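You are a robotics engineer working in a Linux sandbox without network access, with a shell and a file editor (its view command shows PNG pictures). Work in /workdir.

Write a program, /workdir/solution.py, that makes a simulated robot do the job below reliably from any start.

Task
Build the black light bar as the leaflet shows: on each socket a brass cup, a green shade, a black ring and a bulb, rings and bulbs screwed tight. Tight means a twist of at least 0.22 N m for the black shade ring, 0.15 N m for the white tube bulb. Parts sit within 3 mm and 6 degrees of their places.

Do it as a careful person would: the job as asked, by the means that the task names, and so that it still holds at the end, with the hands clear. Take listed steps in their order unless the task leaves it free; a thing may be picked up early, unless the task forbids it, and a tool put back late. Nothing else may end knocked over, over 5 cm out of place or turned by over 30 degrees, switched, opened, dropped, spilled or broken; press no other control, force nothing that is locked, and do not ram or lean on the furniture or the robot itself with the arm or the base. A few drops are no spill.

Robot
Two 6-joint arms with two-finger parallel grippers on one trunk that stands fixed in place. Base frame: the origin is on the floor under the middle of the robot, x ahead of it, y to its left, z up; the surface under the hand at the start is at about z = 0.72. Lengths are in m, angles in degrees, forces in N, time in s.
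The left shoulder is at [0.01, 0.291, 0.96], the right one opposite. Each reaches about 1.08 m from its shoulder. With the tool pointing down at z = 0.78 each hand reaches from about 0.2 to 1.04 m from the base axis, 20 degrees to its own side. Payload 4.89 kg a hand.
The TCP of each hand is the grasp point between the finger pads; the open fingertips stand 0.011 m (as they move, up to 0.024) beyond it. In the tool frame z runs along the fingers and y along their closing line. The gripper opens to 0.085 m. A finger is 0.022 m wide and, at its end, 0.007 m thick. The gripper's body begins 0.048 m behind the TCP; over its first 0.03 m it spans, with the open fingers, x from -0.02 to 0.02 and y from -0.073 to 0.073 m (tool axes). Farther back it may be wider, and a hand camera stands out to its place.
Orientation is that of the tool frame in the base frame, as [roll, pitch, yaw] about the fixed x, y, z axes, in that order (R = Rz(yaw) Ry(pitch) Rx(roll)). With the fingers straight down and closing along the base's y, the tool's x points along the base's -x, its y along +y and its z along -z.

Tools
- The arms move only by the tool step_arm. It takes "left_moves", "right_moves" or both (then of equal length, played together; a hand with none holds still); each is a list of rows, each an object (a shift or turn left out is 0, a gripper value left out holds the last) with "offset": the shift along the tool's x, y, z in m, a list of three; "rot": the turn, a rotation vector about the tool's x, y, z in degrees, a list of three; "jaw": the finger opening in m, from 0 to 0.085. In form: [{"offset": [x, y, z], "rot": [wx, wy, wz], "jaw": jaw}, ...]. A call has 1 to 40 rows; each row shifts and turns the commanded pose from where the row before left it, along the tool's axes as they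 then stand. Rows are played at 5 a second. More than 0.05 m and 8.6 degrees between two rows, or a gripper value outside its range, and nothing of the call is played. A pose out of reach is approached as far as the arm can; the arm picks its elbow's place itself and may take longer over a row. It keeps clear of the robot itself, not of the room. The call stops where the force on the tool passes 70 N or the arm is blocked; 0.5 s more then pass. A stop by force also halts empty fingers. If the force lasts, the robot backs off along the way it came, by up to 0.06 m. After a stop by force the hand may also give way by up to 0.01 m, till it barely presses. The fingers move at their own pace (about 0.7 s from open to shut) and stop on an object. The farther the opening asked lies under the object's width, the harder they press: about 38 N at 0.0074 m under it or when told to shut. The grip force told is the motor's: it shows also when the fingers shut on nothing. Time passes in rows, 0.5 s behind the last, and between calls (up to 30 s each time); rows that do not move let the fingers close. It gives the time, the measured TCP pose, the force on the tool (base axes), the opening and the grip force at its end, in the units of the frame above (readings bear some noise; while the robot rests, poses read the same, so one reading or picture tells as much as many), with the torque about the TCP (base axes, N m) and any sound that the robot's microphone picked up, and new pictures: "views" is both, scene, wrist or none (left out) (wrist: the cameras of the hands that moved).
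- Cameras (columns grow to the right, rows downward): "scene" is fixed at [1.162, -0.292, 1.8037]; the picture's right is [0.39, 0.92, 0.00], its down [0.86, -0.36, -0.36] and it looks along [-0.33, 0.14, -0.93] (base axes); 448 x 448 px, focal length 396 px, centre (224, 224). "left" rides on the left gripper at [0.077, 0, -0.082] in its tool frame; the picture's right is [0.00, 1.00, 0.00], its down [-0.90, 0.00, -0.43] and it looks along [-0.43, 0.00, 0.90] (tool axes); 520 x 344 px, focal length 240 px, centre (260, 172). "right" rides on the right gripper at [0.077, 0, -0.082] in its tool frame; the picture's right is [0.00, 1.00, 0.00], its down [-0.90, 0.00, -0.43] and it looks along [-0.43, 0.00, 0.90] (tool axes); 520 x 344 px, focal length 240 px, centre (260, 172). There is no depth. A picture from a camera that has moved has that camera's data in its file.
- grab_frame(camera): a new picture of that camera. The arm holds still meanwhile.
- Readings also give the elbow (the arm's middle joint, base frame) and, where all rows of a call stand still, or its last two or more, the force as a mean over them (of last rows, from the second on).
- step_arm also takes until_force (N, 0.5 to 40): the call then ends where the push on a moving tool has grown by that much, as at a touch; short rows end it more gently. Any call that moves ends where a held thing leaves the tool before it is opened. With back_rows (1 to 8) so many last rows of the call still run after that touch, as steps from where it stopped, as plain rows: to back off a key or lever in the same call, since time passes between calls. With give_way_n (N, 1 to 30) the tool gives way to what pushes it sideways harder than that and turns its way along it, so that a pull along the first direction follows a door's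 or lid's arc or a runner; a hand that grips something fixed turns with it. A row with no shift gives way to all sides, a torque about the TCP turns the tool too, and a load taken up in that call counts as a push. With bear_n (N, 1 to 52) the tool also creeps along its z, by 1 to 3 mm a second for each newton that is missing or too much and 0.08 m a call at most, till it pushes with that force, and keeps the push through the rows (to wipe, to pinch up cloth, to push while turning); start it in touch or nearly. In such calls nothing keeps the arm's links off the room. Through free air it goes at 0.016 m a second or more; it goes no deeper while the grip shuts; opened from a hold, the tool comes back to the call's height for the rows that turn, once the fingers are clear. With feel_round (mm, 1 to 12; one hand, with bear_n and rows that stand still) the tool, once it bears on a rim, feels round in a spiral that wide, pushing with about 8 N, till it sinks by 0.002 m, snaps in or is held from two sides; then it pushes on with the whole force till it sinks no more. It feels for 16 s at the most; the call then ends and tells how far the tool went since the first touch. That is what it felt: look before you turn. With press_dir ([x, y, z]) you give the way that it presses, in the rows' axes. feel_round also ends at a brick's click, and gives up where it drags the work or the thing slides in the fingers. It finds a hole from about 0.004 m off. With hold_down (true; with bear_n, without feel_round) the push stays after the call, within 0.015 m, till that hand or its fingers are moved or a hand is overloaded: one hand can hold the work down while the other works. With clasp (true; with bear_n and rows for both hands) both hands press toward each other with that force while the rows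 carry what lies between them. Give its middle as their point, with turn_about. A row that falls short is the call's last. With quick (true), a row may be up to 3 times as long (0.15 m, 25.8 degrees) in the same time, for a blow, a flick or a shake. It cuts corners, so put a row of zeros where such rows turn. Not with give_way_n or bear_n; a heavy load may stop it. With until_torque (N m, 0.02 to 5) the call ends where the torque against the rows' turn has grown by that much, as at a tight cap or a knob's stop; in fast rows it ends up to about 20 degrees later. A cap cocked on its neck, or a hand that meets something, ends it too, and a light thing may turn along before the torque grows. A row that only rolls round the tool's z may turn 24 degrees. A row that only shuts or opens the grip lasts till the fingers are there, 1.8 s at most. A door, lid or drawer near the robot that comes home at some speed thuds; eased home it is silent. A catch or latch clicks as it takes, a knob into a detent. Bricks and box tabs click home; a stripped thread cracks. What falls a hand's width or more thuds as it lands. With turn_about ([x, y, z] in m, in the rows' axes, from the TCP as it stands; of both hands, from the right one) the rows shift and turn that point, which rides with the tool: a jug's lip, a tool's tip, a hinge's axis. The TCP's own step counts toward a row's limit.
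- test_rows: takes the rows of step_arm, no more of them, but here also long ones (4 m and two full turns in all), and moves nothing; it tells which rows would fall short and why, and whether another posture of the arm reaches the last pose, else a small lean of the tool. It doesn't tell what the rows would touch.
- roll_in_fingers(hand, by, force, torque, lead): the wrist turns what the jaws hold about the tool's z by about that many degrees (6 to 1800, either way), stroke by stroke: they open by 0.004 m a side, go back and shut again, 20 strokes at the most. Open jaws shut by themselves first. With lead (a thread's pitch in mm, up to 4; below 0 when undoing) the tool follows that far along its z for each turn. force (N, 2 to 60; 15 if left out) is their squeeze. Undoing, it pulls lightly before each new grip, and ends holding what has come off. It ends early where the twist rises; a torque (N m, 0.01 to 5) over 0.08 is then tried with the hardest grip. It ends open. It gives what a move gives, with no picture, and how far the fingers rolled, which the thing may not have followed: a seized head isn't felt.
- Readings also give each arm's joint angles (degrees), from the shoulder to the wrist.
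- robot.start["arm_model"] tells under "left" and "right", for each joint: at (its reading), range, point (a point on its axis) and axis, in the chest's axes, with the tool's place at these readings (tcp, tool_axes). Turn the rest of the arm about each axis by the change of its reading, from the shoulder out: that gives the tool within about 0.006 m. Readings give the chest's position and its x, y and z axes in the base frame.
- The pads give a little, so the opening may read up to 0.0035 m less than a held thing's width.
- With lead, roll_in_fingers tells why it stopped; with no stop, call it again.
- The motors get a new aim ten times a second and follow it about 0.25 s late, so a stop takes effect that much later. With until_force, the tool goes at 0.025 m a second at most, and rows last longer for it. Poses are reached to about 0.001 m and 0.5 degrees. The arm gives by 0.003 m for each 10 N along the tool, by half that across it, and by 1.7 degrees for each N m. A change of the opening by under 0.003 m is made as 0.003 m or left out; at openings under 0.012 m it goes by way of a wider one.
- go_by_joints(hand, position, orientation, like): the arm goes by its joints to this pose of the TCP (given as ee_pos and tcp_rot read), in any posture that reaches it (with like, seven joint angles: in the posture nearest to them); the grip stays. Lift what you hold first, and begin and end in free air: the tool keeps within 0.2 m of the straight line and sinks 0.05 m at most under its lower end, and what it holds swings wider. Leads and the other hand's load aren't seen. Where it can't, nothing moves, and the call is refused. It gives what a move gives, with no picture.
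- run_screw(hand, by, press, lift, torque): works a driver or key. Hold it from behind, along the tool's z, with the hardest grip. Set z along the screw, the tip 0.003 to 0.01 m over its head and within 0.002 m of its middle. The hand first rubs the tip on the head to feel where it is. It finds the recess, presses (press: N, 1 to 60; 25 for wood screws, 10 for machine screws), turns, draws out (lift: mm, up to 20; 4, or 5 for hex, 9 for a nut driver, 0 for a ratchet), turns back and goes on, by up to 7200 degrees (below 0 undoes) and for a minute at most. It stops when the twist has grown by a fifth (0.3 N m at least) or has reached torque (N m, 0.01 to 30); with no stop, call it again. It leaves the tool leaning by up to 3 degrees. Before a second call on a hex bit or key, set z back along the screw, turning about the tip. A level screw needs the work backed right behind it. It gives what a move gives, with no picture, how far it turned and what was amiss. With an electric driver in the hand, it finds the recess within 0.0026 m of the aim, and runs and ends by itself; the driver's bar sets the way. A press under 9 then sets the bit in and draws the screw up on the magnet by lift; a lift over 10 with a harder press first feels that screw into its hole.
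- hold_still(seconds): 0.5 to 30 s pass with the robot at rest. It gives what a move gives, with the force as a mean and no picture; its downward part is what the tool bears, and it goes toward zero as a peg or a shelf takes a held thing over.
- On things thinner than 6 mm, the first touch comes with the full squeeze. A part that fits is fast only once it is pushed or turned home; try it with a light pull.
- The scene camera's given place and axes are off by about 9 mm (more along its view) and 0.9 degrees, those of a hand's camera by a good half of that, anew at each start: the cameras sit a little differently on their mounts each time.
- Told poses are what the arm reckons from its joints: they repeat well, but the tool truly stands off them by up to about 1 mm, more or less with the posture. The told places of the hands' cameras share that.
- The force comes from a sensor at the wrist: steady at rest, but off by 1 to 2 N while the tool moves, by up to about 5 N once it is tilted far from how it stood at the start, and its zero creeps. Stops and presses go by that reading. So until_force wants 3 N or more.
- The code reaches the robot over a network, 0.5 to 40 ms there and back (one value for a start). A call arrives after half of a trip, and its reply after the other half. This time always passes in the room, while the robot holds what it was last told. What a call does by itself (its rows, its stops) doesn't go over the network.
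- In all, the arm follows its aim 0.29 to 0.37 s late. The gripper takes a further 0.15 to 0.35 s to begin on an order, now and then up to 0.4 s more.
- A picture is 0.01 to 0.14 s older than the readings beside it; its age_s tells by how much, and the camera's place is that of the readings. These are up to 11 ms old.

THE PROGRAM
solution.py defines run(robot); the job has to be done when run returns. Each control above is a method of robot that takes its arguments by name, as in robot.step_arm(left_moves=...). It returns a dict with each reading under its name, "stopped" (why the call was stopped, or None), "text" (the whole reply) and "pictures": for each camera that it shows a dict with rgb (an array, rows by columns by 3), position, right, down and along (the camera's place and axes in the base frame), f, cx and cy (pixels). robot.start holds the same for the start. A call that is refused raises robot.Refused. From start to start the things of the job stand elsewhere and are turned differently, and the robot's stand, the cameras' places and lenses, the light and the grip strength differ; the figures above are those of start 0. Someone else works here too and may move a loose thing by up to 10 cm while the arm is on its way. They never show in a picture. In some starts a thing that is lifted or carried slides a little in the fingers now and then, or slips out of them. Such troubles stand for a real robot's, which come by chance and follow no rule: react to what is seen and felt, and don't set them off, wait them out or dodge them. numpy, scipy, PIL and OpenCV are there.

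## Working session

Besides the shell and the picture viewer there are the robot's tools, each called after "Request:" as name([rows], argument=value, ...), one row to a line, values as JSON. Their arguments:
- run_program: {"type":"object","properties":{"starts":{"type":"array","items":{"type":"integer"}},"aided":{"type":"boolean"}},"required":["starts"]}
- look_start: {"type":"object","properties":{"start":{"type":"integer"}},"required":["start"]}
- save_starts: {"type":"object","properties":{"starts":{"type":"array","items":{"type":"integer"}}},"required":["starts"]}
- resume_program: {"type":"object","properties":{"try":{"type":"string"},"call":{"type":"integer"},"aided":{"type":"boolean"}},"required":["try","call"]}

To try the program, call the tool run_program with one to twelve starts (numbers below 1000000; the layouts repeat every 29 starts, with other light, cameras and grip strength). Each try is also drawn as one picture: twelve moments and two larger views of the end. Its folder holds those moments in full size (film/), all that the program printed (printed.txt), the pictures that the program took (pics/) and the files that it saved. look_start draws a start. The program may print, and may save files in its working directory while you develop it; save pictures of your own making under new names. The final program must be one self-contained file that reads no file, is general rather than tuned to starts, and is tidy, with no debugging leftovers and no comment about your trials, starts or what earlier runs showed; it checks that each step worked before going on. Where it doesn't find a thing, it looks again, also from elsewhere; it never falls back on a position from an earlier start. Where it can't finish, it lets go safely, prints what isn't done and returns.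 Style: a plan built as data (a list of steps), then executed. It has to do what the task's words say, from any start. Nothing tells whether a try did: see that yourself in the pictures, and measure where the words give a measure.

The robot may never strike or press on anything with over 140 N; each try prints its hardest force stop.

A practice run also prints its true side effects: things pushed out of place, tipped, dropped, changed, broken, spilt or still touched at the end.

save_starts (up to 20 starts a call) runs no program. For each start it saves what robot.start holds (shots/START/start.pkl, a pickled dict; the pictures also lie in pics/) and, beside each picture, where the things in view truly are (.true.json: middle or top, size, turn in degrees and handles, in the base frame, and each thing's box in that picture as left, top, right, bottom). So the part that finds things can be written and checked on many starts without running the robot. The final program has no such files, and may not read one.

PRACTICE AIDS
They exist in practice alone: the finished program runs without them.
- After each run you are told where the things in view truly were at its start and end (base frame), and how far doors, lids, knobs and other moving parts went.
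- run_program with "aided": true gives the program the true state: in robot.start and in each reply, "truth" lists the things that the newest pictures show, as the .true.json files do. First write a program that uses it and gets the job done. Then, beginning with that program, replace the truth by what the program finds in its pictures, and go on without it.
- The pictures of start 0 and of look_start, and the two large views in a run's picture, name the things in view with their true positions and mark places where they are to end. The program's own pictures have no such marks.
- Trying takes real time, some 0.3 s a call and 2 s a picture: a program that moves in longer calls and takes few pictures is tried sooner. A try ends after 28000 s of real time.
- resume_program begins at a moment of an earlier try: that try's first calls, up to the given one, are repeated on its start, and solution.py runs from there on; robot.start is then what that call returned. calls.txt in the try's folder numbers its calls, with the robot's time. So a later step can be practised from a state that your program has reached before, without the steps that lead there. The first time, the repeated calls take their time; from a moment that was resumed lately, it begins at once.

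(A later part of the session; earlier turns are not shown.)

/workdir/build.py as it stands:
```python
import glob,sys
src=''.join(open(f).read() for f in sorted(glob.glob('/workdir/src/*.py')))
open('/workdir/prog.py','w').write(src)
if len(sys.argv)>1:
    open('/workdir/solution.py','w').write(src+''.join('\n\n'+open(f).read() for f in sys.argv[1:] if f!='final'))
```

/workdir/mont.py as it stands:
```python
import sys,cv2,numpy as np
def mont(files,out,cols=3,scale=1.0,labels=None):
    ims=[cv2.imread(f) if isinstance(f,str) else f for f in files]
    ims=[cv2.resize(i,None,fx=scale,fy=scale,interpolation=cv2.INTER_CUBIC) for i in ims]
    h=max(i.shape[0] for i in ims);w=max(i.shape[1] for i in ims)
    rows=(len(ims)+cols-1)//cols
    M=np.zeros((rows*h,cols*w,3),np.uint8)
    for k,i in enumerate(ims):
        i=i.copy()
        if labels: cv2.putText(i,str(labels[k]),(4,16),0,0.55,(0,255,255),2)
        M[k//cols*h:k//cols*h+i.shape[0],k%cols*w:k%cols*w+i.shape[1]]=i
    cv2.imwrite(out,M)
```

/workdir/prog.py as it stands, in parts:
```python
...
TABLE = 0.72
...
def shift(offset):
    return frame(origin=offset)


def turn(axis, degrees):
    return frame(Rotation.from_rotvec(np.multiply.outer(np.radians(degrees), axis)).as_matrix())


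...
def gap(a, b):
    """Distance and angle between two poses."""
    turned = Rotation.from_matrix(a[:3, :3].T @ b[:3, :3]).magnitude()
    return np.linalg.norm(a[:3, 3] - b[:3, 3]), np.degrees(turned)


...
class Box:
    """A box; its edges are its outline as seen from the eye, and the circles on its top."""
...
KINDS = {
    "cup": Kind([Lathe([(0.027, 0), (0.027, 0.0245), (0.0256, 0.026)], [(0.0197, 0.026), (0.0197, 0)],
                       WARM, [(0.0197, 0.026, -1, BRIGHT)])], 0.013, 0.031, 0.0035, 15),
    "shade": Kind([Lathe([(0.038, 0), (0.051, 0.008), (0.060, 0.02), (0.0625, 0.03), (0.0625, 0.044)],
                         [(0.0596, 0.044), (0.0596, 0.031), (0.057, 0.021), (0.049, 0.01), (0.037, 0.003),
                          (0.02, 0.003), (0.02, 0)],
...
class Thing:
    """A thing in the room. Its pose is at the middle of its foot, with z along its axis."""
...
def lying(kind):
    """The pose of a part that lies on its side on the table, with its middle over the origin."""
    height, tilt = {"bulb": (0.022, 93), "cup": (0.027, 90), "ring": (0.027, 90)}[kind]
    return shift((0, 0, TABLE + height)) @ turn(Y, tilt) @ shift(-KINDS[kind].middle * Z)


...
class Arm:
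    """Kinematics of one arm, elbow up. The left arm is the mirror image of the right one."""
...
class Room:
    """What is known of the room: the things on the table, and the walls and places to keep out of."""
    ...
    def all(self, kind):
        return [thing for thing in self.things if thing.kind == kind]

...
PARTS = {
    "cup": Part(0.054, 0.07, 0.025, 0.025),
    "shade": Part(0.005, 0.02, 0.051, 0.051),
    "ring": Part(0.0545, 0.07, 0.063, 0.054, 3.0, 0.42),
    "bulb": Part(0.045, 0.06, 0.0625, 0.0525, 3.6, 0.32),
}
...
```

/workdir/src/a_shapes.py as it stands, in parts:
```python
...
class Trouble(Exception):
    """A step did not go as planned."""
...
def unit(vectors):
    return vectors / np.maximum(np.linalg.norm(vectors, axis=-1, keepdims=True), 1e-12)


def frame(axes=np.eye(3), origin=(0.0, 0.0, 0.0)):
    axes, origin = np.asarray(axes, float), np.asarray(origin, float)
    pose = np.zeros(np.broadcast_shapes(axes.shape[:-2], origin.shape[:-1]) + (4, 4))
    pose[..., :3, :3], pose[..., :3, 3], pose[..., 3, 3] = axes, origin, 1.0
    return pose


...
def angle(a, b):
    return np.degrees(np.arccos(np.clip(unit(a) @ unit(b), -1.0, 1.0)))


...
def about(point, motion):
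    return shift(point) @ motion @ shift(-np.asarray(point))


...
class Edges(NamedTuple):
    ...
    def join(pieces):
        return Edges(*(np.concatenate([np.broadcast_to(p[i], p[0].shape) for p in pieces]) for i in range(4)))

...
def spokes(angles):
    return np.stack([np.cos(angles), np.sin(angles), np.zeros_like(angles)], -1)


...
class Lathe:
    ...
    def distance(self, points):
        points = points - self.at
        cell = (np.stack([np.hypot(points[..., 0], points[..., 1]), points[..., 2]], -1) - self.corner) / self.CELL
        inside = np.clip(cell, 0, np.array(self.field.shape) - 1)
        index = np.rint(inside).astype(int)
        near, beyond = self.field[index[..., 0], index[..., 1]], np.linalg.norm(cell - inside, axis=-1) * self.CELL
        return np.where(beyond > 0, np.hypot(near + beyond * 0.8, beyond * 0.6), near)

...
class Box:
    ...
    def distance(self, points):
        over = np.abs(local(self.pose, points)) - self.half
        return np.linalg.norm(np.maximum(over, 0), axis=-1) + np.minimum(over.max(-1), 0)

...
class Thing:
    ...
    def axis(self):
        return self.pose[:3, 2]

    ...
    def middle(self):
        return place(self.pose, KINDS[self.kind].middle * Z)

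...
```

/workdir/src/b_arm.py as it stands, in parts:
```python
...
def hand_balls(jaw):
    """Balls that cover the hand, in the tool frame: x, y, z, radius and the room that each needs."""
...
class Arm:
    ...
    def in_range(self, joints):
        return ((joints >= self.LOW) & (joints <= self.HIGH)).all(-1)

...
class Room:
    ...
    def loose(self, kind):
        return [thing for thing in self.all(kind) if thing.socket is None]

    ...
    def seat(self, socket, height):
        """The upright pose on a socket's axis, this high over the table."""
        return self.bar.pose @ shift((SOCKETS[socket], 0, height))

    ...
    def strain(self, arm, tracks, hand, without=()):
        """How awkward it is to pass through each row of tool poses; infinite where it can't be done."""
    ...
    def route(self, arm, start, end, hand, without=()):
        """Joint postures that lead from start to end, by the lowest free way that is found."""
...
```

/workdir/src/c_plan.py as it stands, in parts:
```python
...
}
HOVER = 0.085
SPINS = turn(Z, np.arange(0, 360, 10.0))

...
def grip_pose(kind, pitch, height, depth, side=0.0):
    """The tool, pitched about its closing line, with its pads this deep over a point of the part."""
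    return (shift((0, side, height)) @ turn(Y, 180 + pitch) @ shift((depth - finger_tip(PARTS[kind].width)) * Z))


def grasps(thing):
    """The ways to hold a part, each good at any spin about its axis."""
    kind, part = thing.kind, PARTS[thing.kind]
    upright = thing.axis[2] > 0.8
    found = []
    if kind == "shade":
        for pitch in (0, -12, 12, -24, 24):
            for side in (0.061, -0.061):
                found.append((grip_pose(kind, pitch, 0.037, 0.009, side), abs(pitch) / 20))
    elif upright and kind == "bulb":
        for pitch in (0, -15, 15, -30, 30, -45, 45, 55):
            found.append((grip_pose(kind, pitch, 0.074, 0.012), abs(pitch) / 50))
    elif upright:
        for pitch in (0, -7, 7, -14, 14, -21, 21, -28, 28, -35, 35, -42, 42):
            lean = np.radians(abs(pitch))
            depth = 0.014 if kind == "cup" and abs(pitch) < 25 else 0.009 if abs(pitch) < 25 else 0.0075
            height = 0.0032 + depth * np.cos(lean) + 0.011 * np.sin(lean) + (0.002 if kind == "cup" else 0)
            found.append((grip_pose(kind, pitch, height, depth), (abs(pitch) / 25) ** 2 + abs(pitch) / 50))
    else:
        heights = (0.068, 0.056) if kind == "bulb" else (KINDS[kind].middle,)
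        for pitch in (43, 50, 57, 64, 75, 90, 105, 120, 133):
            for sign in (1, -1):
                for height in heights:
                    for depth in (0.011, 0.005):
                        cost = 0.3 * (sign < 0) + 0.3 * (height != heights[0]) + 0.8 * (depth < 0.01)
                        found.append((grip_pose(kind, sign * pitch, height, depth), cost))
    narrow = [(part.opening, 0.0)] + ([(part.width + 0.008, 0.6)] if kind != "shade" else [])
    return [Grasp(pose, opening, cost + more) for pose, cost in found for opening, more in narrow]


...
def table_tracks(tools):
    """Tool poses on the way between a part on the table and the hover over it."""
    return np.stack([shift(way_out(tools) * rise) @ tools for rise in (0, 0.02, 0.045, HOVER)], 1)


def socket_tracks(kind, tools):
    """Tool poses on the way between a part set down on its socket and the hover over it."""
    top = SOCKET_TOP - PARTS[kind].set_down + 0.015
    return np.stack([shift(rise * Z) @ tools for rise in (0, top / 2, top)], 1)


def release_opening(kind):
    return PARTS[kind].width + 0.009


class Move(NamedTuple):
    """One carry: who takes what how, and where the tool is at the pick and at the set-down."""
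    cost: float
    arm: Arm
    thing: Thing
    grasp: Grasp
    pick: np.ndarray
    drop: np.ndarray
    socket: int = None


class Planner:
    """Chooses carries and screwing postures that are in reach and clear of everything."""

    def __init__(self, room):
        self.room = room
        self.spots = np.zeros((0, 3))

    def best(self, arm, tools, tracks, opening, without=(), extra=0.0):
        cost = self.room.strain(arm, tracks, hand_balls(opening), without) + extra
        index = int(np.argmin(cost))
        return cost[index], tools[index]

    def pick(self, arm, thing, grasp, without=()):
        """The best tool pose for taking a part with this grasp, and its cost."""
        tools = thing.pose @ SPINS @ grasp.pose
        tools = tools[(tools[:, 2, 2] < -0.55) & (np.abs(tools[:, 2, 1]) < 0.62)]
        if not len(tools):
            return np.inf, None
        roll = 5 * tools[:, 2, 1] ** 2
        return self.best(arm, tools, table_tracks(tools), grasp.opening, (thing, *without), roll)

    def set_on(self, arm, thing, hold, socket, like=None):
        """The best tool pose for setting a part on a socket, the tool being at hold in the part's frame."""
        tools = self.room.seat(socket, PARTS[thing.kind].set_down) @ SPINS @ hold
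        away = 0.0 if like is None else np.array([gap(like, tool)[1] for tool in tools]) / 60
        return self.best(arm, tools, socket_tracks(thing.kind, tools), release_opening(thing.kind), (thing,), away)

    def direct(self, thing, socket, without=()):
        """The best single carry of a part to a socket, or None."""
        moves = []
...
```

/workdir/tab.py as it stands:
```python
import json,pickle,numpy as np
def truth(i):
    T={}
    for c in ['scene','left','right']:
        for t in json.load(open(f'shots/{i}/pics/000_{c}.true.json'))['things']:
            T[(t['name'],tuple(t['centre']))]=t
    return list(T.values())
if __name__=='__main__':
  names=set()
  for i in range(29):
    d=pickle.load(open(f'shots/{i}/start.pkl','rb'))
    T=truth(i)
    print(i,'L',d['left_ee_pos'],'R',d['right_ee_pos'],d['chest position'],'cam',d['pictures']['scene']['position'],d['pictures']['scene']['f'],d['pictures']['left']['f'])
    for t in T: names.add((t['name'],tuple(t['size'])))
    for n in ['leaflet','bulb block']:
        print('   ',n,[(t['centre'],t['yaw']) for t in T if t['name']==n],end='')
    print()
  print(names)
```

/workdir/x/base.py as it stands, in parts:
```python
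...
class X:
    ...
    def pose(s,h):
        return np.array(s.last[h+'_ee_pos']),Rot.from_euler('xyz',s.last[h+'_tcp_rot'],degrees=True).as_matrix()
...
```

```bash
cd /workdir && python3 -c "
from mont import *
mont([f'shots/{i}/pics/000_scene.png' for i in range(0,12)],'v/s0.png',4,1.0,list(range(12)))
mont([f'shots/{i}/pics/000_scene.png' for i in range(12,29)],'v/s1.png',6,0.75,list(range(12,29)))
"; ls runs; cat x/e6.py
```

```text
003_start12
004_start12
005_start12
006_start12
007_start12
008_start12
009_start12
010_start12
011_start12
012_start12
013_start12
014_start12
def run(robot):
    x=X(robot);h='left';T=tool()
    x.last=robot.hold_still(seconds=.5)
    p0,R=x.pose(h);w=x.last['left_opening']
    kind='shade' if w<.01 else 'bulb' if w<.05 else 'cup' if p0[2]<.845 else 'ring'
    S,ztop={'cup':([.5,.26],.8205),'shade':([.5,.3205],.8465),'ring':([.4997,.26],.8215),'bulb':([.4968,.2603],.8685)}[kind]
    S=np.array(S);print(kind)
    def rep(tag):
        p,_=x.pose(h);l=x.last
        print(f'{tag:8s}',np.round((p-np.r_[S,ztop])*1000,1),l['left_wrist_force'],'t',l['time_s'],(l['stopped'] or '')[:90],{k:v for k,v in l.items() if not k.startswith(('left','right','chest','pictures','text','truth','time_s','stopped'))})
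    x.show=lambda *a:None
    for d in [(0,0),(.7,0),(0,-.7),(-1.4,0),(0,1.4),(2,-1),(-2.5,-2.5),(3.5,0)]:
        P=S+np.array(d)/1000;print(d)
        x.go(h,[(np.r_[P,ztop+.006],R)]);x.go(h,[(np.r_[P,ztop+.004],R)])
        x.go(h,[(np.r_[P,ztop-.009],R)],step=.002,until_force=6);rep('touch')
        p,_=x.pose(h)
        if x.last['stopped']:
            x.last=robot.step_arm(left_moves=[{'offset':[0,0,0]}]*5,bear_n=8,feel_round=5,press_dir=(R.T@[0,0,-1]).tolist());rep('feel')
        p,_=x.pose(h)
        x.go(h,[(np.r_[p[:2],ztop+.008],R)],step=.01)
    r=x.pic(h);x.truth(r,name='bar');x.truth(r,name=kind,near=S)
```

View /workdir/v/s0.png

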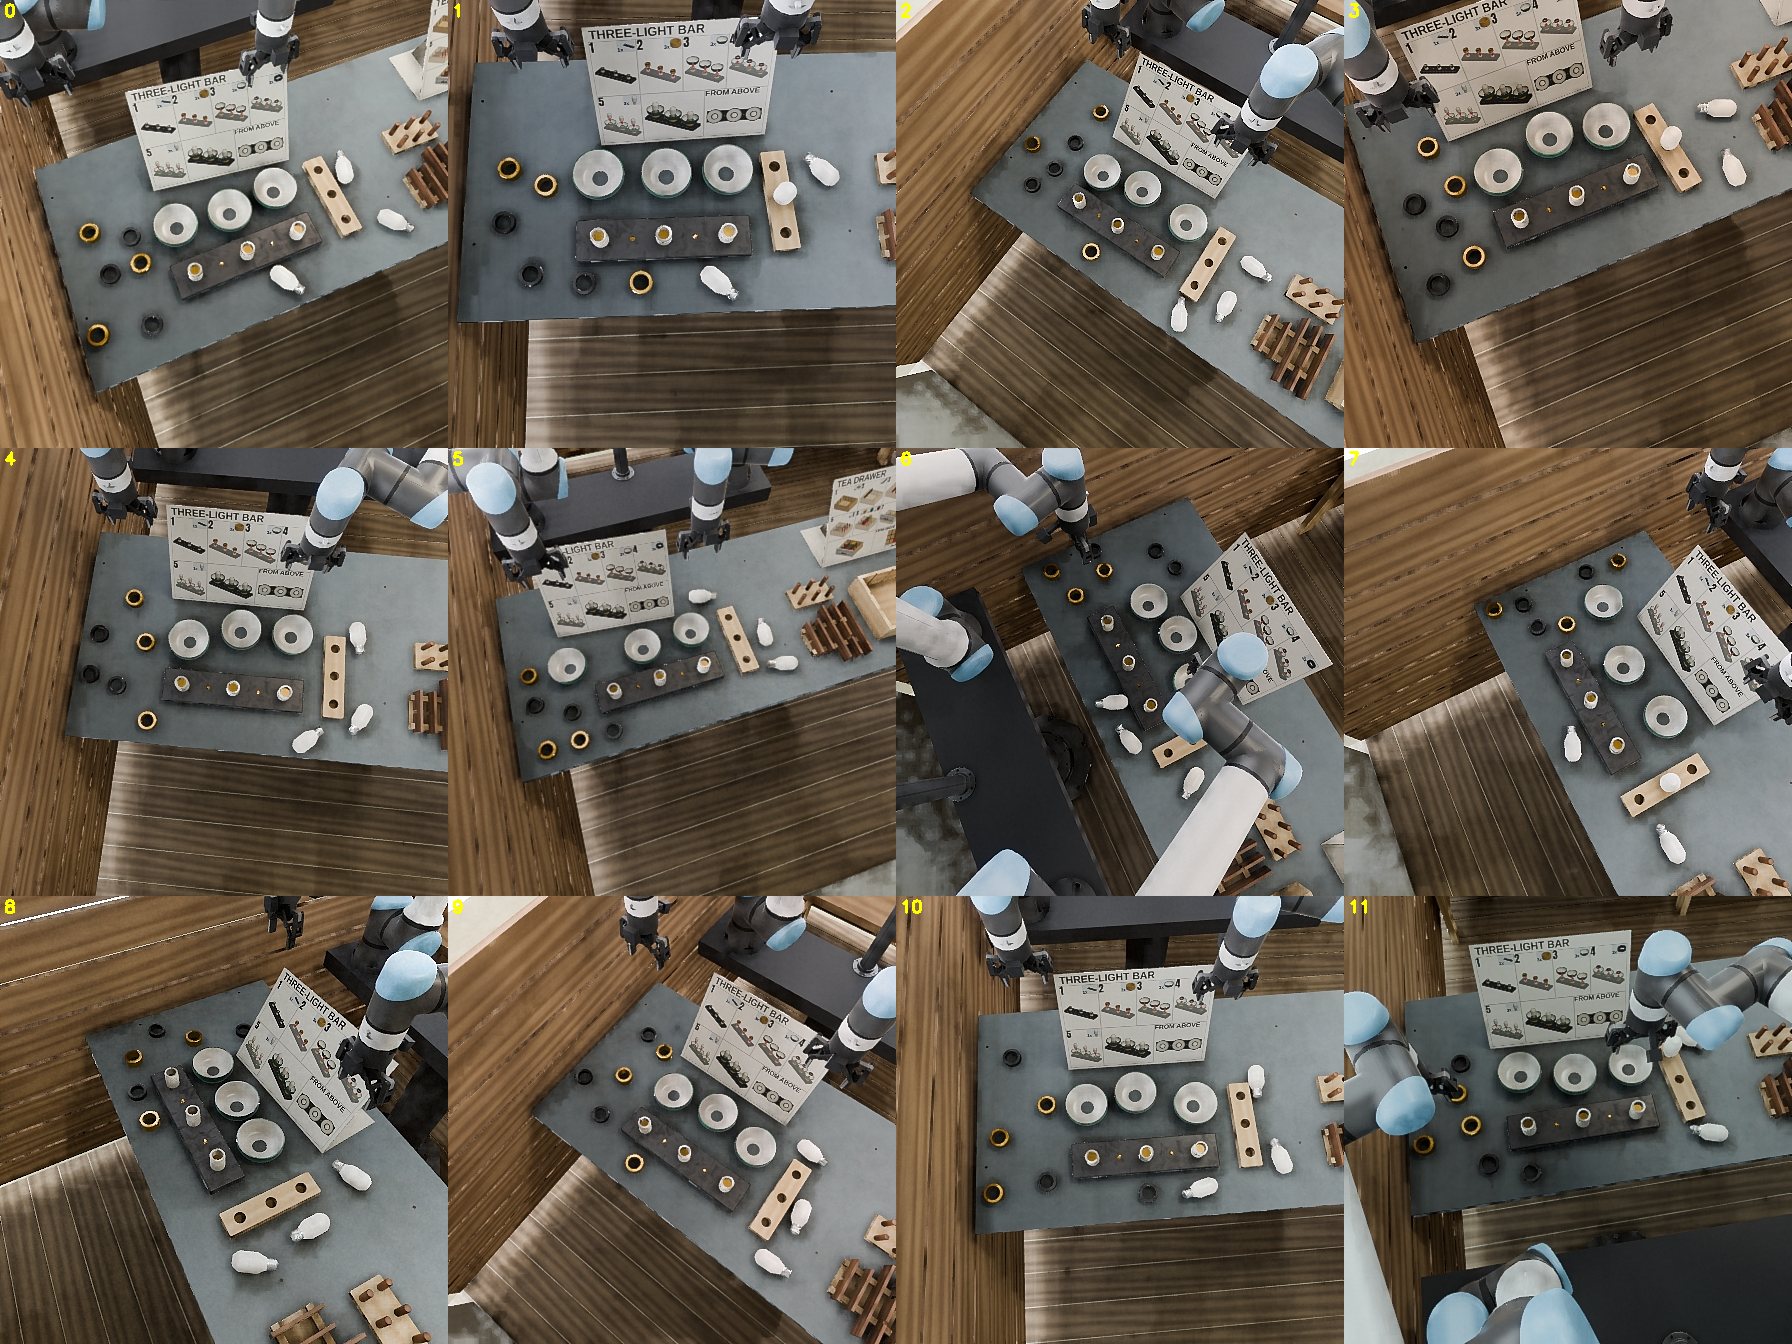

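```bash
cd /workdir && cat > world.py <<'EOF'
# offline helpers: rooms from the truth
import pickle,numpy as np
from prog import *
from tab import truth
np.set_printoptions(precision=4,suppress=True,linewidth=200)
NAMES={'brass socket cup':'cup','green enamel shade':'shade','black shade ring':'ring','white tube bulb':'bulb','bulb block':'block','leaflet':'leaflet'}
FLIP=(6,11,12,19,27)
def true_thing(t,flip=False):
    k=NAMES.get(t['name']);c=np.array(t['centre'],float)
    if k is None: return None
    if k=='bulb' and t['tilt']>45:
        return Thing(k,shift((c[0],c[1],0))@turn(Z,t['yaw']-90)@lying(k))
    if k=='block': return Thing(k,shift((c[0],c[1],TABLE))@turn(Z,t['yaw']+90))
    if k=='leaflet': return Thing(k,shift((c[0],c[1],TABLE))@turn(Z,t['yaw']))
    return Thing(k,shift(c-KINDS[k].middle*Z))
def true_room(i):
    d=pickle.load(open(f'/workdir/shots/{i}/start.pkl','rb'))
    arms=[Arm(s,np.array(d['arm_model'][s]['point'][0] if isinstance(d['arm_model'][s],dict) and 'point' in d['arm_model'][s] else d['arm_model'][s]['joints'][0]['point'])+d['chest position']) for s in ('left','right')]
    room=Room(arms);T=truth(i)
    room.things=[x for x in (true_thing(t) for t in T) if x]
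    return room,T,d
if __name__=='__main__':
    d=pickle.load(open('shots/0/start.pkl','rb'));print(d.keys());print(d['arm_model']['left'])
    for i in range(29):
        T=truth(i);print(i,[(t['name'],t['centre'],t['yaw']) for t in T if t['name'] not in NAMES or t['name'] in('bulb block','leaflet')],len([t for t in T if NAMES.get(t['name']) in PARTS]))
EOF
python3 build.py; python3 world.py | cut -c1-420
```

```text
dict_keys(['stopped', 'text', 'time_s', 'left_ee_pos', 'left_tcp_rot', 'left_wrist_force', 'left_moment', 'left_opening', 'left_grip_force', 'left_joint angles', 'left_elbow', 'right_ee_pos', 'right_tcp_rot', 'right_wrist_force', 'right_moment', 'right_opening', 'right_grip_force', 'right_joint angles', 'right_elbow', 'chest position', 'chest axes', 'pictures', 'arm_model'])
{'at': [21.33, 15.55, 0.0, 94.14, 109.69, 89.99, 21.33], 'range': [[-170.0, 170.0], [-95.0, 112.0], [0.0, 0.0], [2.0, 164.0], [-66.0, 273.0], [-170.0, 170.0], [-175.0, 175.0]], 'point': [[0.06, 0.42, 0.0], [0.0098, 0.2915, 0.0], [0.0098, 0.2915, 0.0], [0.1636, 0.372, 0.4094], [0.5074, 0.2377, 0.2773], [0.4612, 0.1194, 0.2773], [0.5543, 0.083, 0.1773]], 'axis': [[0.0, 0.0, -1.0], [0.3638, 0.9315, 0.0], [0.0, 0.0, 0.0]
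0 [('leaflet', [0.546, -0.062, 0.853], 82.0), ('bulb block', [0.83, 0.19, 0.732], 90.0)] 12
1 [('leaflet', [0.496, -0.154, 0.853], 92.0), ('bulb block', [0.764, 0.078, 0.732], 94.0)] 12
2 [('leaflet', [0.429, -0.112, 0.853], 90.0), ('bulb block', [0.73, 0.19, 0.732], 90.0), ('black light bar', [0.8, -0.11, 0.757], 90.0)] 12
3 [('bulb block', [0.807, 0.164, 0.732], 95.0), ('leaflet', [0.468, -0.153, 0.853], 90.0), ('black light bar', [0.85, -0.11, 0.757], 90.0), ('walnut cup peg', [0.666, 0.46, 0.759], 90.0)] 12
4 [('leaflet', [0.474, -0.168, 0.853], 90.0), ('bulb block', [0.78, 0.14, 0.732], 90.0), ('black light bar', [0.85, -0.16, 0.757], 90.0)] 12
5 [('leaflet', [0.456, -0.187, 0.853], 84.0), ('bulb block', [0.73, 0.19, 0.732], 90.0), ('black light bar', [0.8, -0.11, 0.757], 90.0), ('walnut cup peg', [0.616, 0.46, 0.759], 90.0)] 12
6 [('bulb block', [0.57, -0.19, 0.732], -90.0), ('black light bar', [0.5, 0.11, 0.757], -90.0), ('leaflet', [0.87, 0.043, 0.853], -90.0)] 12
7 [('leaflet', [0.518, -0.094, 0.853], 91.0), ('bulb block', [0.83, 0.19, 0.732], 90.0), ('walnut cup peg', [0.716, 0.46, 0.759], 90.0)] 12
8 [('leaflet', [0.557, -0.094, 0.853], 95.0), ('bulb block', [0.83, 0.19, 0.732], 90.0), ('walnut cup peg', [0.716, 0.46, 0.759], 90.0), ('walnut cup peg', [0.764, 0.46, 0.759], 90.0)] 12
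9 [('leaflet', [0.472, -0.123, 0.853], 89.0), ('bulb block', [0.78, 0.19, 0.732], 90.0)] 12
10 [('leaflet', [0.519, -0.107, 0.853], 90.0), ('bulb block', [0.83, 0.19, 0.732], 90.0)] 12
11 [('black light bar', [0.5, 0.11, 0.757], -90.0), ('bulb block', [0.582, -0.188, 0.732], -83.0), ('leaflet', [0.868, 0.131, 0.853], -92.0)] 12
12 [('bulb block', [0.57, -0.19, 0.732], -90.0), ('black light bar', [0.5, 0.11, 0.757], -90.0), ('short notched divider', [0.485, -0.435, 0.748], -90.0), ('leaflet', [0.863, 0.124, 0.853], -91.0)] 12
13 [('leaflet', [0.479, -0.237, 0.853], 90.0), ('bulb block', [0.78, 0.09, 0.732], 90.0), ('black light bar', [0.85, -0.21, 0.757], 90.0)] 12
14 [('bulb block', [0.73, 0.19, 0.732], 90.0), ('leaflet', [0.438, -0.092, 0.853], 94.0), ('black light bar', [0.8, -0.11, 0.757], 90.0)] 12
15 [('leaflet', [0.493, -0.119, 0.853], 91.0), ('bulb block', [0.78, 0.19, 0.732], 90.0), ('black light bar', [0.85, -0.11, 0.757], 90.0), ('walnut cup peg', [0.714, 0.46, 0.759], 90.0)] 12
16 [('leaflet', [0.432, -0.127, 0.853], 85.0), ('bulb block', [0.73, 0.19, 0.732], 90.0), ('black light bar', [0.8, -0.11, 0.757], 90.0)] 12
17 [('leaflet', [0.492, -0.055, 0.853], 86.0), ('bulb block', [0.814, 0.178, 0.732], 94.0), ('walnut cup peg', [0.666, 0.46, 0.759], 90.0)] 12
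18 [('leaflet', [0.488, -0.242, 0.853], 97.0), ('bulb block', [0.78, 0.14, 0.732], 90.0), ('walnut cup peg', [0.666, 0.41, 0.759], 90.0)] 12
19 [('bulb block', [0.57, -0.19, 0.732], -90.0), ('black light bar', [0.5, 0.11, 0.757], -90.0), ('leaflet', [0.847, 0.141, 0.853], -91.0), ('short notched divider', [0.485, -0.435, 0.748], -90.0)] 12
20 [('leaflet', [0.54, -0.163, 0.853], 93.0), ('bulb block', [0.83, 0.19, 0.732], 90.0), ('black light bar', [0.9, -0.11, 0.757], 90.0)] 12
21 [('leaflet', [0.43, -0.106, 0.853], 88.0), ('bulb block', [0.73, 0.19, 0.732], 90.0)] 12
22 [('leaflet', [0.524, -0.215, 0.853], 92.0), ('bulb block', [0.83, 0.09, 0.732], 90.0)] 12
23 [('leaflet', [0.43, -0.207, 0.853], 91.0), ('bulb block', [0.673, 0.178, 0.732], 78.0), ('walnut cup peg', [0.616, 0.46, 0.759], 90.0), ('walnut cup peg', [0.664, 0.46, 0.759], 90.0)] 12
24 [('bulb block', [0.73, 0.19, 0.732], 90.0), ('leaflet', [0.435, -0.222, 0.853], 89.0), ('black light bar', [0.8, -0.11, 0.757], 90.0), ('walnut cup peg', [0.616, 0.46, 0.759], 90.0)] 12
25 [('bulb block', [0.78, 0.14, 0.732], 90.0), ('leaflet', [0.482, -0.206, 0.853], 88.0), ('black light bar', [0.85, -0.16, 0.757], 90.0), ('walnut cup peg', [0.666, 0.41, 0.759], 90.0)] 12
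26 [('bulb block', [0.78, 0.09, 0.732], 90.0), ('leaflet', [0.494, -0.204, 0.853], 89.0), ('black light bar', [0.85, -0.21, 0.757], 90.0), ('walnut cup peg', [0.666, 0.36, 0.759], 90.0)] 12
27 [('bulb block', [0.585, -0.172, 0.732], -91.0), ('black light bar', [0.5, 0.11, 0.757], -90.0), ('leaflet', [0.872, 0.099, 0.853], -87.0)] 12
28 [('leaflet', [0.529, -0.19, 0.853], 90.0), ('bulb block', [0.78, 0.09, 0.732], 90.0), ('black light bar', [0.85, -0.21, 0.757], 90.0)] 12
```

```bash
cd /workdir && python3 - <<'EOF'
s=open('src/c_plan.py').read()
i=s.index('class Move(NamedTuple)')
s=s[:i]+'''class Move(NamedTuple):
    """One carry: who takes what how, and where the tool is at the pick and at the set-down."""
    cost: float
    arm: Arm
    thing: Thing
    grasp: Grasp
    pick: np.ndarray
    drop: np.ndarray
    socket: int = None


def cheapest(moves):
    return min((move for move in moves if move and np.isfinite(move.cost)), key=lambda move: move.cost, default=None)


class Planner:
    """Chooses carries and screwing postures that are in reach and clear of everything."""

    def __init__(self, room):
        self.room = room
        corners = np.concatenate([thing.middle[:2] + 0.03 * spokes(np.arange(4) * np.pi / 2)[:, :2]
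                                  for thing in room.things if thing.kind != "leaflet"])
        outline = cv2.convexHull(corners.astype(np.float32))
        grid = np.stack(np.meshgrid(*map(np.arange, corners.min(0), corners.max(0), (0.02, 0.02))), -1).reshape(-1, 2)
        inside = np.array([cv2.pointPolygonTest(outline, tuple(point), True) > 0.03 for point in grid])
        self.spots = np.c_[grid[inside], np.zeros(inside.sum())]

    def picks(self, arm, poses, grasp, without):
        """For each pose of a part on the table: the cost of taking it with this grasp, and the tool's pose."""
        tools = poses[:, None] @ SPINS @ grasp.pose
        cost = np.where((tools[..., 2, 2] < -0.55) & (np.abs(tools[..., 2, 1]) < 0.62), 5 * tools[..., 2, 1] ** 2, np.inf)
        able = np.isfinite(cost)
        cost[able] += self.room.strain(arm, table_tracks(tools[able]), hand_balls(grasp.opening), without)
        best = np.arange(len(poses)), cost.argmin(1)
        return cost[best] + grasp.cost, tools[best]

    def pick(self, arm, thing, grasp):
        cost, tools = self.picks(arm, thing.pose[None], grasp, (thing,))
        return cost[0], tools[0]

    def set_on(self, arm, thing, hold, socket, like=None):
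        """The cost and the tool's pose for setting a part on a socket, the tool being at hold in the part's frame."""
        tools = self.room.seat(socket, PARTS[thing.kind].set_down) @ SPINS @ hold
        cost = self.room.strain(arm, socket_tracks(thing.kind, tools), hand_balls(release_opening(thing.kind)), (thing,))
        if like is not None:
            cost += np.array([gap(like, tool)[1] for tool in tools]) / 60
        return cost.min(), tools[cost.argmin()]

    def direct(self, thing, socket, arms):
        """The best single carry of a part to a socket, or None."""
        best = None
        for grasp in sorted(grasps(thing.kind, thing.pose), key=lambda grasp: grasp.cost):
            if best and grasp.cost > best.cost:
                break
            for arm in arms if grasp.pose[2, 2] < -0.4 else ():
                taking, pick = self.pick(arm, thing, grasp)
                if np.isfinite(taking):
                    setting, drop = self.set_on(arm, thing, grasp.pose, socket)
                    best = cheapest([best, Move(taking + setting, arm, thing, grasp, pick, drop, socket)])
        return best

    def free_spots(self, thing, count=24):
        """Open places on the table among the things of the job, well apart from each other."""
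        others = [other for other in self.room.things + self.room.bounds if other is not thing]
        room = np.min([other.distance(self.spots + (TABLE + 0.015) * Z) for other in others], axis=0)
        chosen = []
        for index in np.argsort(-room):
            if room[index] > KINDS[thing.kind].size + 0.01 and len(chosen) < count:
                if all(np.linalg.norm(self.spots[index] - spot) > 0.045 for spot in chosen):
                    chosen.append(self.spots[index])
        return np.reshape(chosen, (-1, 3))

    def aside(self, thing, socket, arms):
        """The best carry of a part to another place on the table, from where it can go to the socket."""
        spots, yaws = self.free_spots(thing), turn(Z, np.arange(0, 360, 20.0))
        motions = shift(spots)[:, None] @ yaws @ shift(-thing.middle * (1, 1, 0))
        onward = np.zeros(motions.shape[:2])
        if socket is not None:
            rests = motions[:, :1 if thing.axis[2] > 0.8 else None] @ thing.pose
            onward = onward + self.onward(thing, rests.reshape(-1, 4, 4), socket).reshape(rests.shape[:2])
        motions, onward = motions[np.isfinite(onward)], onward[np.isfinite(onward)]
        moves = []
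        for arm in arms:
            ways = [(*self.pick(arm, thing, grasp), grasp) for grasp in grasps(thing.kind, thing.pose)]
            for taking, pick, grasp in sorted(ways, key=lambda way: way[0])[:8]:
                if np.isfinite(taking) and len(motions):
                    drops = motions @ pick
                    cost = onward + self.room.strain(arm, table_tracks(drops), hand_balls(grasp.opening), (thing,))
                    cost += np.linalg.norm(drops[:, :3, 3] - pick[:3, 3], axis=1)
                    moves.append(Move(STAGING + taking + cost.min(), arm, thing, grasp, pick, drops[cost.argmin()]))
        return cheapest(moves)

    def onward(self, thing, rests, socket):
        """What it would cost to bring a part from each of these resting poses to a socket."""
        cost = np.full(len(rests), np.inf)
        for arm in self.room.arms if len(rests) else ():
            ways = [(self.set_on(arm, thing, grasp.pose, socket)[0], grasp) for grasp in grasps(thing.kind, rests[0])
                    if grasp.pose[2, 2] < -0.4 and grasp.opening == PARTS[thing.kind].opening]
            for setting, grasp in sorted(ways, key=lambda way: way[0] + way[1].cost)[:4]:
                if np.isfinite(setting):
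                    cost = np.minimum(cost, setting + self.picks(arm, rests, grasp, (thing,))[0])
        return cost

    def next_move(self, kind, socket):
        """The next carry that brings a part of this kind nearer to the socket."""
        arms, parts = self.room.arms, self.room.loose(kind)
        move = cheapest(self.direct(part, socket, arms) for part in parts)
        if not move or move.cost > STAGING + 1:
            move = cheapest([move] + [self.aside(part, socket, arms) for part in parts])
        if not move:
            move = cheapest(self.aside(other, None, arms) for other in self.room.things
                            if other.kind in PARTS and other.socket is None
                            and any(0 < np.linalg.norm(other.middle - part.middle) < 0.12 for part in parts))
        if not move:
            raise Trouble(f"no {kind} can be reached")
        return move

    def over_socket(self, thing):
        """The arm and the tool's pose for screwing a part: along its axis, or leaning a little to gain reach."""
        part, options = PARTS[thing.kind], []
        for arm in self.room.arms:
            hand = hand_balls(part.width + 0.011)
            tool = self.room.seat(thing.socket, part.set_down) @ grip_pose(thing.kind, 0, *SCREWING[thing.kind])
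            outward = unit((tool[:3, 3] - arm.base) * (1, 1, 0))
            for lean in (0, 1.5, 3, 4.5, 6):
                tools = about(tool[:3, 3], turn(np.cross(outward, Z), lean)) @ tool @ SPINS
                tracks = np.stack([shift(rise * Z) @ tools for rise in (part.home - part.set_down, 0, 0.035)], 1)
                joints = arm.joints(tracks)
                if arm.in_range(joints).all(-1).any():
                    roll = joints[:, 0, 5]
                    cost = self.room.strain(arm, tracks[np.abs(roll) < 130], hand, (thing,)).max()
                    options.append((cost + lean / 2, arm, tools[np.abs(roll - STROKE_START).argmin()]))
        cost, arm, tool = min(options, key=lambda option: option[0], default=(np.inf, None, None))
        if not np.isfinite(cost):
            raise Trouble(f"the {thing.kind} on socket {thing.socket + 1} can't be reached from above")
        return arm, tool
'''
s=s.replace('''def grasps(thing):
    """The ways to hold a part, each good at any spin about its axis."""
    kind, part = thing.kind, PARTS[thing.kind]
    upright = thing.axis[2] > 0.8
''','''def grasps(kind, pose):
    """The ways to hold a part that rests in this pose, each good at any spin about its axis."""
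    part, upright = PARTS[kind], pose[2, 2] > 0.8
''')
s=s.replace('''HOVER = 0.085
''','''SCREWING = {"ring": (0.0125, 0.0095), "bulb": (0.066, 0.010)}   # the pads' height on the part and their depth
STROKE_START = -60                                              # the wrist's roll where screwing begins
STAGING = 2.5                                                   # what a stop on the table is reckoned to cost
HOVER = 0.085
''')
open('src/c_plan.py','w').write(s)
EOF
cat >> world.py <<'EOF'
BAR={}
def true_bar(i,T):
    for t in T:
        if t['name']=='black light bar': return np.array(t['centre'][:2]),t['yaw']
    b=[t for t in T if t['name']=='bulb block'][0]['centre']
    return np.array({1:(.85,-.21),17:(.85,-.11),23:(.8,-.11)}.get(i,(b[0]+.07,b[1]-.3))),90
def full_room(i):
    d=pickle.load(open(f'/workdir/shots/{i}/start.pkl','rb'))
    arms=[Arm(s,np.array(d['arm_model'][s]['point'][0])+d['chest position']) for s in ('left','right')]
    room=Room(arms);T=truth(i)
    room.things=[x for x in (true_thing(t) for t in T) if x]
    c,yaw=true_bar(i,T)
    bar=Thing('bar',shift((*c,TABLE))@turn(Z,yaw));room.things.append(bar)
    room.bounds=[Box((.5,2,2),bar.pose@shift((-.53-.5,0,0))),Box((.5,2,.1),bar.pose@shift((.55+.5,0,0))),Box((.5,2,.3),bar.pose@shift((.74+.5,0,0)))]
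    return room
EOF
cat > tplan.py <<'EOF'
from world import *
import sys,time
for i in map(int,sys.argv[1:]):
    room=full_room(i);P=Planner(room);t0=time.time();out=[]
    try:
      for kind in PARTS:
        for s in range(3):
            for n in range(4):
                m=P.next_move(kind,s)
                pitch=angle(m.pick[:3,2],-Z)
                hand=hand_balls(m.grasp.opening)
                a=m.arm
                h1=a.joints(table_tracks(m.pick[None])[0,-1]);room.route(a,a.PARKED,h1,hand)
                m.thing.pose=m.drop@np.linalg.inv(m.grasp.pose)
                out.append(f"{kind[0]}{a.side[0].upper()}{m.cost:.1f}/{pitch:.0f}"+('*' if m.socket is None else ''))
                if m.socket is not None: m.thing.socket=s;break
            if PARTS[kind].pitch:
                a,tool=P.over_socket(m.thing);l=angle(tool[:3,2],-Z);out[-1]+=f"[{a.side[0]}{l:.0f}]"
                m.thing.pose=room.seat(s,PARTS[kind].home)
    except Trouble as e: out.append('!!! '+str(e))
    print(i,f'{time.time()-t0:.0f}s',' '.join(out),flush=True)
EOF
python3 build.py; export OMP_NUM_THREADS=1; (python3 tplan.py 0 1 2 3 4 5 6 > v/p1.txt 2>&1 &  python3 tplan.py 7 8 9 10 11 12 13 > v/p2.txt 2>&1; wait); cat v/p1.txt v/p2.txt
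```

```text
0 2s cR0.2/0 cR0.8/14 cR2.1/28 sR0.0/0 sR0.0/0 sR0.5/0 rR0.9/0 !!! the ring on socket 1 can't be reached from above
1 2s cR0.2/0 cR0.4/7 cR0.4/7 sR0.0/0 sR0.0/0 sR0.0/0 rR0.7/0 !!! the ring on socket 1 can't be reached from above
2 2s cR0.4/7 cR0.7/14 cR1.4/21 sR0.0/0 sR0.0/0 sR0.0/0 rR0.8/0 !!! the ring on socket 1 can't be reached from above
3 3s cR0.2/0 cR0.2/0 cR0.9/14 sR0.0/0 sR0.0/0 sR0.0/0 rR1.0/7 !!! the ring on socket 1 can't be reached from above
4 2s cR0.2/0 cR0.2/0 cR0.4/7 sR0.0/0 sR0.0/0 sR0.0/0 rR1.0/7 !!! the ring on socket 1 can't be reached from above
5 3s cR0.2/0 cR1.3/21 cR1.4/21 sR0.0/0 sR0.0/0 sR0.0/0 rR0.9/0 !!! the ring on socket 1 can't be reached from above
6 2s cL0.2/0 cL0.3/0 cL0.9/7 sL0.0/0 sL0.0/0 sL0.0/0 rL0.9/0 !!! the ring on socket 1 can't be reached from above
7 4s cR0.2/0 cR0.8/14 cR3.5/28 sR0.0/0 sR0.0/0 sR0.5/0 rR0.9/0 !!! the ring on socket 1 can't be reached from above
8 2s cR0.2/0 cR0.4/7 cR1.6/21 sR0.0/0 sR0.0/0 sL0.0/0 rR1.0/7 !!! the ring on socket 1 can't be reached from above
9 3s cR0.2/0 cR0.4/7 cR0.7/14 sR0.0/0 sR0.0/0 sR0.0/0 rR0.9/0 !!! the ring on socket 1 can't be reached from above
10 4s cR0.2/0 cR1.4/21 cR2.0/28 sR0.0/0 sR0.0/0 sL0.0/0 rR1.0/7 !!! the ring on socket 1 can't be reached from above
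11 2s cL0.2/0 cL0.4/7 cL1.3/21 sL0.0/0 sL0.0/0 sL0.0/0 rL0.9/0 !!! the ring on socket 1 can't be reached from above
12 2s cL0.4/7 cL0.5/7 cL1.3/21 sL0.0/0 sL0.0/0 sL0.0/0 rL0.9/0 !!! the ring on socket 1 can't be reached from above
13 2s cR0.4/7 cR0.7/14 cR0.8/14 sR0.0/0 sR0.0/0 sR0.0/0 rR0.9/0 !!! the ring on socket 1 can't be reached from above
```

```bash
cd /workdir && python3 - <<'EOF'
s=open('src/c_plan.py').read()
s=s.replace('''SCREWING = {"ring": (0.0125, 0.0095), "bulb": (0.066, 0.010)}   # the pads' height on the part and their depth
STROKE_START = -60                                              # the wrist's roll where screwing begins
STAGING = 2.5                                                   # what a stop on the table is reckoned to cost
''','''SCREWING = {"ring": 0.0068, "bulb": 0.054}   # the fingertips' height over the part's foot
STROKE_START = -60                           # the wrist's roll where screwing begins
STAGING = 2.5                                # what a stop on the table is reckoned to cost
''').replace("0, *SCREWING[thing.kind])","0, SCREWING[thing.kind], 0)")
open('src/c_plan.py','w').write(s)
EOF
python3 build.py; export OMP_NUM_THREADS=1; (python3 tplan.py $(seq 0 14) > v/p1.txt 2>&1 &  python3 tplan.py $(seq 15 28) > v/p2.txt 2>&1; wait); cat v/p1.txt v/p2.txt
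```

```text
0 4s cR0.2/0 cR0.8/14 cR2.1/28 sR0.0/0 sR0.0/0 sR0.5/0 rR0.9/0[r0] rR1.1/7[r0] rR1.6/14 !!! the ring on socket 3 can't be reached from above
1 6s cR0.2/0 cR0.4/7 cR0.4/7 sR0.0/0 sR0.0/0 sR0.0/0 rR0.7/0[r0] rR1.3/14[r0] rR2.4/0[r0] bR0.0/0[r0] bL0.3/36[r0] !!! no bulb can be reached
2 5s cR0.4/7 cR0.7/14 cR1.4/21 sR0.0/0 sR0.0/0 sR0.0/0 rR0.8/0[r0] rR0.9/0[r0] rR1.0/7[r0] bL0.4/29[r0] bL0.4/29[r0] bL0.6/29[l0]
3 8s cR0.2/0 cR0.2/0 cR0.9/14 sR0.0/0 sR0.0/0 sR0.0/0 rR1.0/7[r0] rR1.3/14[r0] rR2.1/14[l0] bR0.5/15[r0] bL1.1/31[r0] bL3.3/12* bL0.3/29[l0]
4 6s cR0.2/0 cR0.2/0 cR0.4/7 sR0.0/0 sR0.0/0 sR0.0/0 rR1.0/7[r0] rR2.2/21[r0] rR3.0/21[r0] bL1.2/29[r0] bL0.8/31[r0] bL3.5/40* bR0.3/36[r0]
5 9s cR0.2/0 cR1.3/21 cR1.4/21 sR0.0/0 sR0.0/0 sR0.0/0 rR0.9/0[r0] rR1.2/7[r0] rR2.1/21[l0] bL0.3/36[r0] bL1.0/29[r0] bR3.0/27* bL0.3/36[l0]
6 9s cL0.2/0 cL0.3/0 cL0.9/7 sL0.0/0 sL0.0/0 sL0.0/0 rL0.9/0[l0] rL1.0/7[r0] rL2.2/21[l0] bL0.2/29[l0] bR0.1/29[r0] bR3.1/27* bR0.1/29[l0]
7 6s cR0.2/0 cR0.8/14 cR3.5/28 sR0.0/0 sR0.0/0 sR0.5/0 rR0.9/0[r0] rR2.2/21[r0] rR2.2/21 !!! the ring on socket 3 can't be reached from above
8 4s cR0.2/0 cR0.4/7 cR1.6/21 sR0.0/0 sR0.0/0 sL0.0/0 rR1.0/7[r0] rR2.1/14[r0] !!! no ring can be reached
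9 5s cR0.2/0 cR0.4/7 cR0.7/14 sR0.0/0 sR0.0/0 sR0.0/0 rR0.9/0[r0] rR1.0/7[r0] rR3.1/28[l0] bL1.0/31[r0] bL1.4/31[r0] bL2.5/31[l0]
10 6s cR0.2/0 cR1.4/21 cR2.0/28 sR0.0/0 sR0.0/0 sL0.0/0 rR1.0/7[r0] rR1.2/7[r0] !!! no ring can be reached
11 6s cL0.2/0 cL0.4/7 cL1.3/21 sL0.0/0 sL0.0/0 sL0.0/0 rL0.9/0[l0] rL1.0/0[r0] rL1.4/0[l0] bR0.0/0[l0] bR0.7/31[r0] bR0.7/31[l0]
12 9s cL0.4/7 cL0.5/7 cL1.3/21 sL0.0/0 sL0.0/0 sL0.0/0 rL0.9/0[l0] rL0.8/0[r0] rL1.2/7[l0] bL0.0/29[l0] bL2.2/31[r0] bR3.1/12* bL0.1/29[l0]
13 3s cR0.4/7 cR0.7/14 cR0.8/14 sR0.0/0 sR0.0/0 sR0.0/0 rR0.9/0[r0] rR0.8/0[r0] rR1.0/7[r0] bR0.5/44[r0] bL0.6/29[r0] bL1.8/29[r0]
14 4s cR0.2/0 cR0.2/0 cR1.6/21 sR0.0/0 sR0.0/0 sR0.0/0 rR0.7/0[r0] rR1.5/14[r0] rR2.0/7[l0] bL0.3/36[r0] bL0.3/43[r0] bL0.7/31[l0]
15 5s cR0.2/0 cR0.2/0 cR0.4/7 sR0.0/0 sR0.0/0 sL0.0/0 rR1.0/7[r0] rR2.1/21[r0] rR3.1/28[l0] bL0.3/36[r0] bL0.5/31[r0] bL1.6/31[l0]
16 8s cR0.2/0 cR0.7/14 cR2.0/28 sR0.0/0 sR0.0/0 sR0.0/0 rR0.7/0[r0] rR0.9/0[r0] rR2.2/21[r0] bL0.3/36[r0] bL0.5/37[r0] bR4.3/12* bL0.3/36[l0]
17 5s cR0.3/0 cR0.4/7 cR0.9/14 sR0.0/0 sR0.0/0 sR0.0/0 rR0.9/0[r0] rR1.1/7[r0] rR1.7/14[l0] bR0.6/30[r0] bL0.3/43[r0] bL2.3/35[l0]
18 4s cR0.2/0 cR0.2/0 cR2.0/28 sR0.0/0 sR0.0/0 sR0.0/0 rR1.3/14[r0] rR1.9/7[r0] rR2.3/21[r0] bL2.2/29[r0] bL3.1/29[r0] bL0.4/29[r0]
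19 4s cL0.2/0 cL0.3/0 cL0.3/0 sL0.0/0 sL0.0/0 sL0.0/0 rL1.1/0[l0] rL1.3/14[r0] rL1.9/14[l0] bL0.2/31[l0] bL0.3/29[r0] bR1.0/31[l0]
20 4s cR0.2/0 cR0.5/7 cR1.2/21 sR0.0/0 sR0.0/0 sL0.0/0 rR1.3/14[r0] rR1.4/14[r0] rR2.1/21 !!! the ring on socket 3 can't be reached from above
21 9s cR0.2/0 cR0.2/0 cR0.2/0 sR0.0/0 sR0.0/0 sR0.0/0 rR0.9/0[r0] rR1.4/14[r0] rR1.4/14[l0] bL1.1/37[r0] bL2.2/31[r0] bL5.4/10* bR0.3/36[l0]
22 5s cR0.4/7 cR0.6/7 cR1.1/14 sR0.0/0 sR0.0/0 sR0.0/0 rR0.8/0[r0] rR0.9/0[r0] rR4.6/28 !!! the ring on socket 3 can't be reached from above
23 5s cR0.2/0 cR0.2/0 cR1.3/21 sR0.0/0 sR0.0/0 sR0.0/0 rR0.7/0[r0] rR1.3/0[r0] rR3.4/28[r0] bR0.0/0[r0] bL0.3/29[r0] bL0.4/29[l0]
24 5s cR0.2/0 cR0.3/0 cR2.0/28 sR0.0/0 sR0.0/0 sR0.0/0 rR0.9/0[r0] rR1.0/7[r0] rR2.2/21[r0] bL0.3/29[r0] bL0.3/43[r0] bL0.4/36[l0]
25 11s cR0.2/0 cR0.2/0 cR0.4/7 sR0.0/0 sR0.0/0 sL0.0/0 rR1.0/7[r0] rR1.0/0[r0] rR1.7/14[r0] bL1.6/31[r0] bL3.9/29* bL0.4/36[r0] !!! no bulb can be reached
26 7s cR0.2/0 cR0.2/0 cR1.2/21 sR0.0/0 sR0.0/0 sR0.0/0 rR1.0/7[r0] rR1.4/14[r0] rR2.1/21[r0] bR1.5/31[r0] bL2.0/35[r0] bL3.5/29* bR0.3/43[r0]
27 5s cL0.2/0 cL0.3/0 cL0.6/7 sL0.0/0 sL0.0/0 sL0.0/0 rL0.9/0[l0] rL1.3/7[r0] rL2.1/21[l0] bR0.5/51[l0] bR0.7/29[r0] bR2.4/31[l0]
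28 11s cR0.4/7 cR0.4/7 cR1.0/14 sR0.0/0 sR0.0/0 sR0.0/0 rR0.7/0[r0] rR0.7/0[r0] rR1.1/7[r0] bR3.6/27* bR0.3/43[r0] bL0.9/31[r0] bR6.9/10* bR0.3/43[r0]
```

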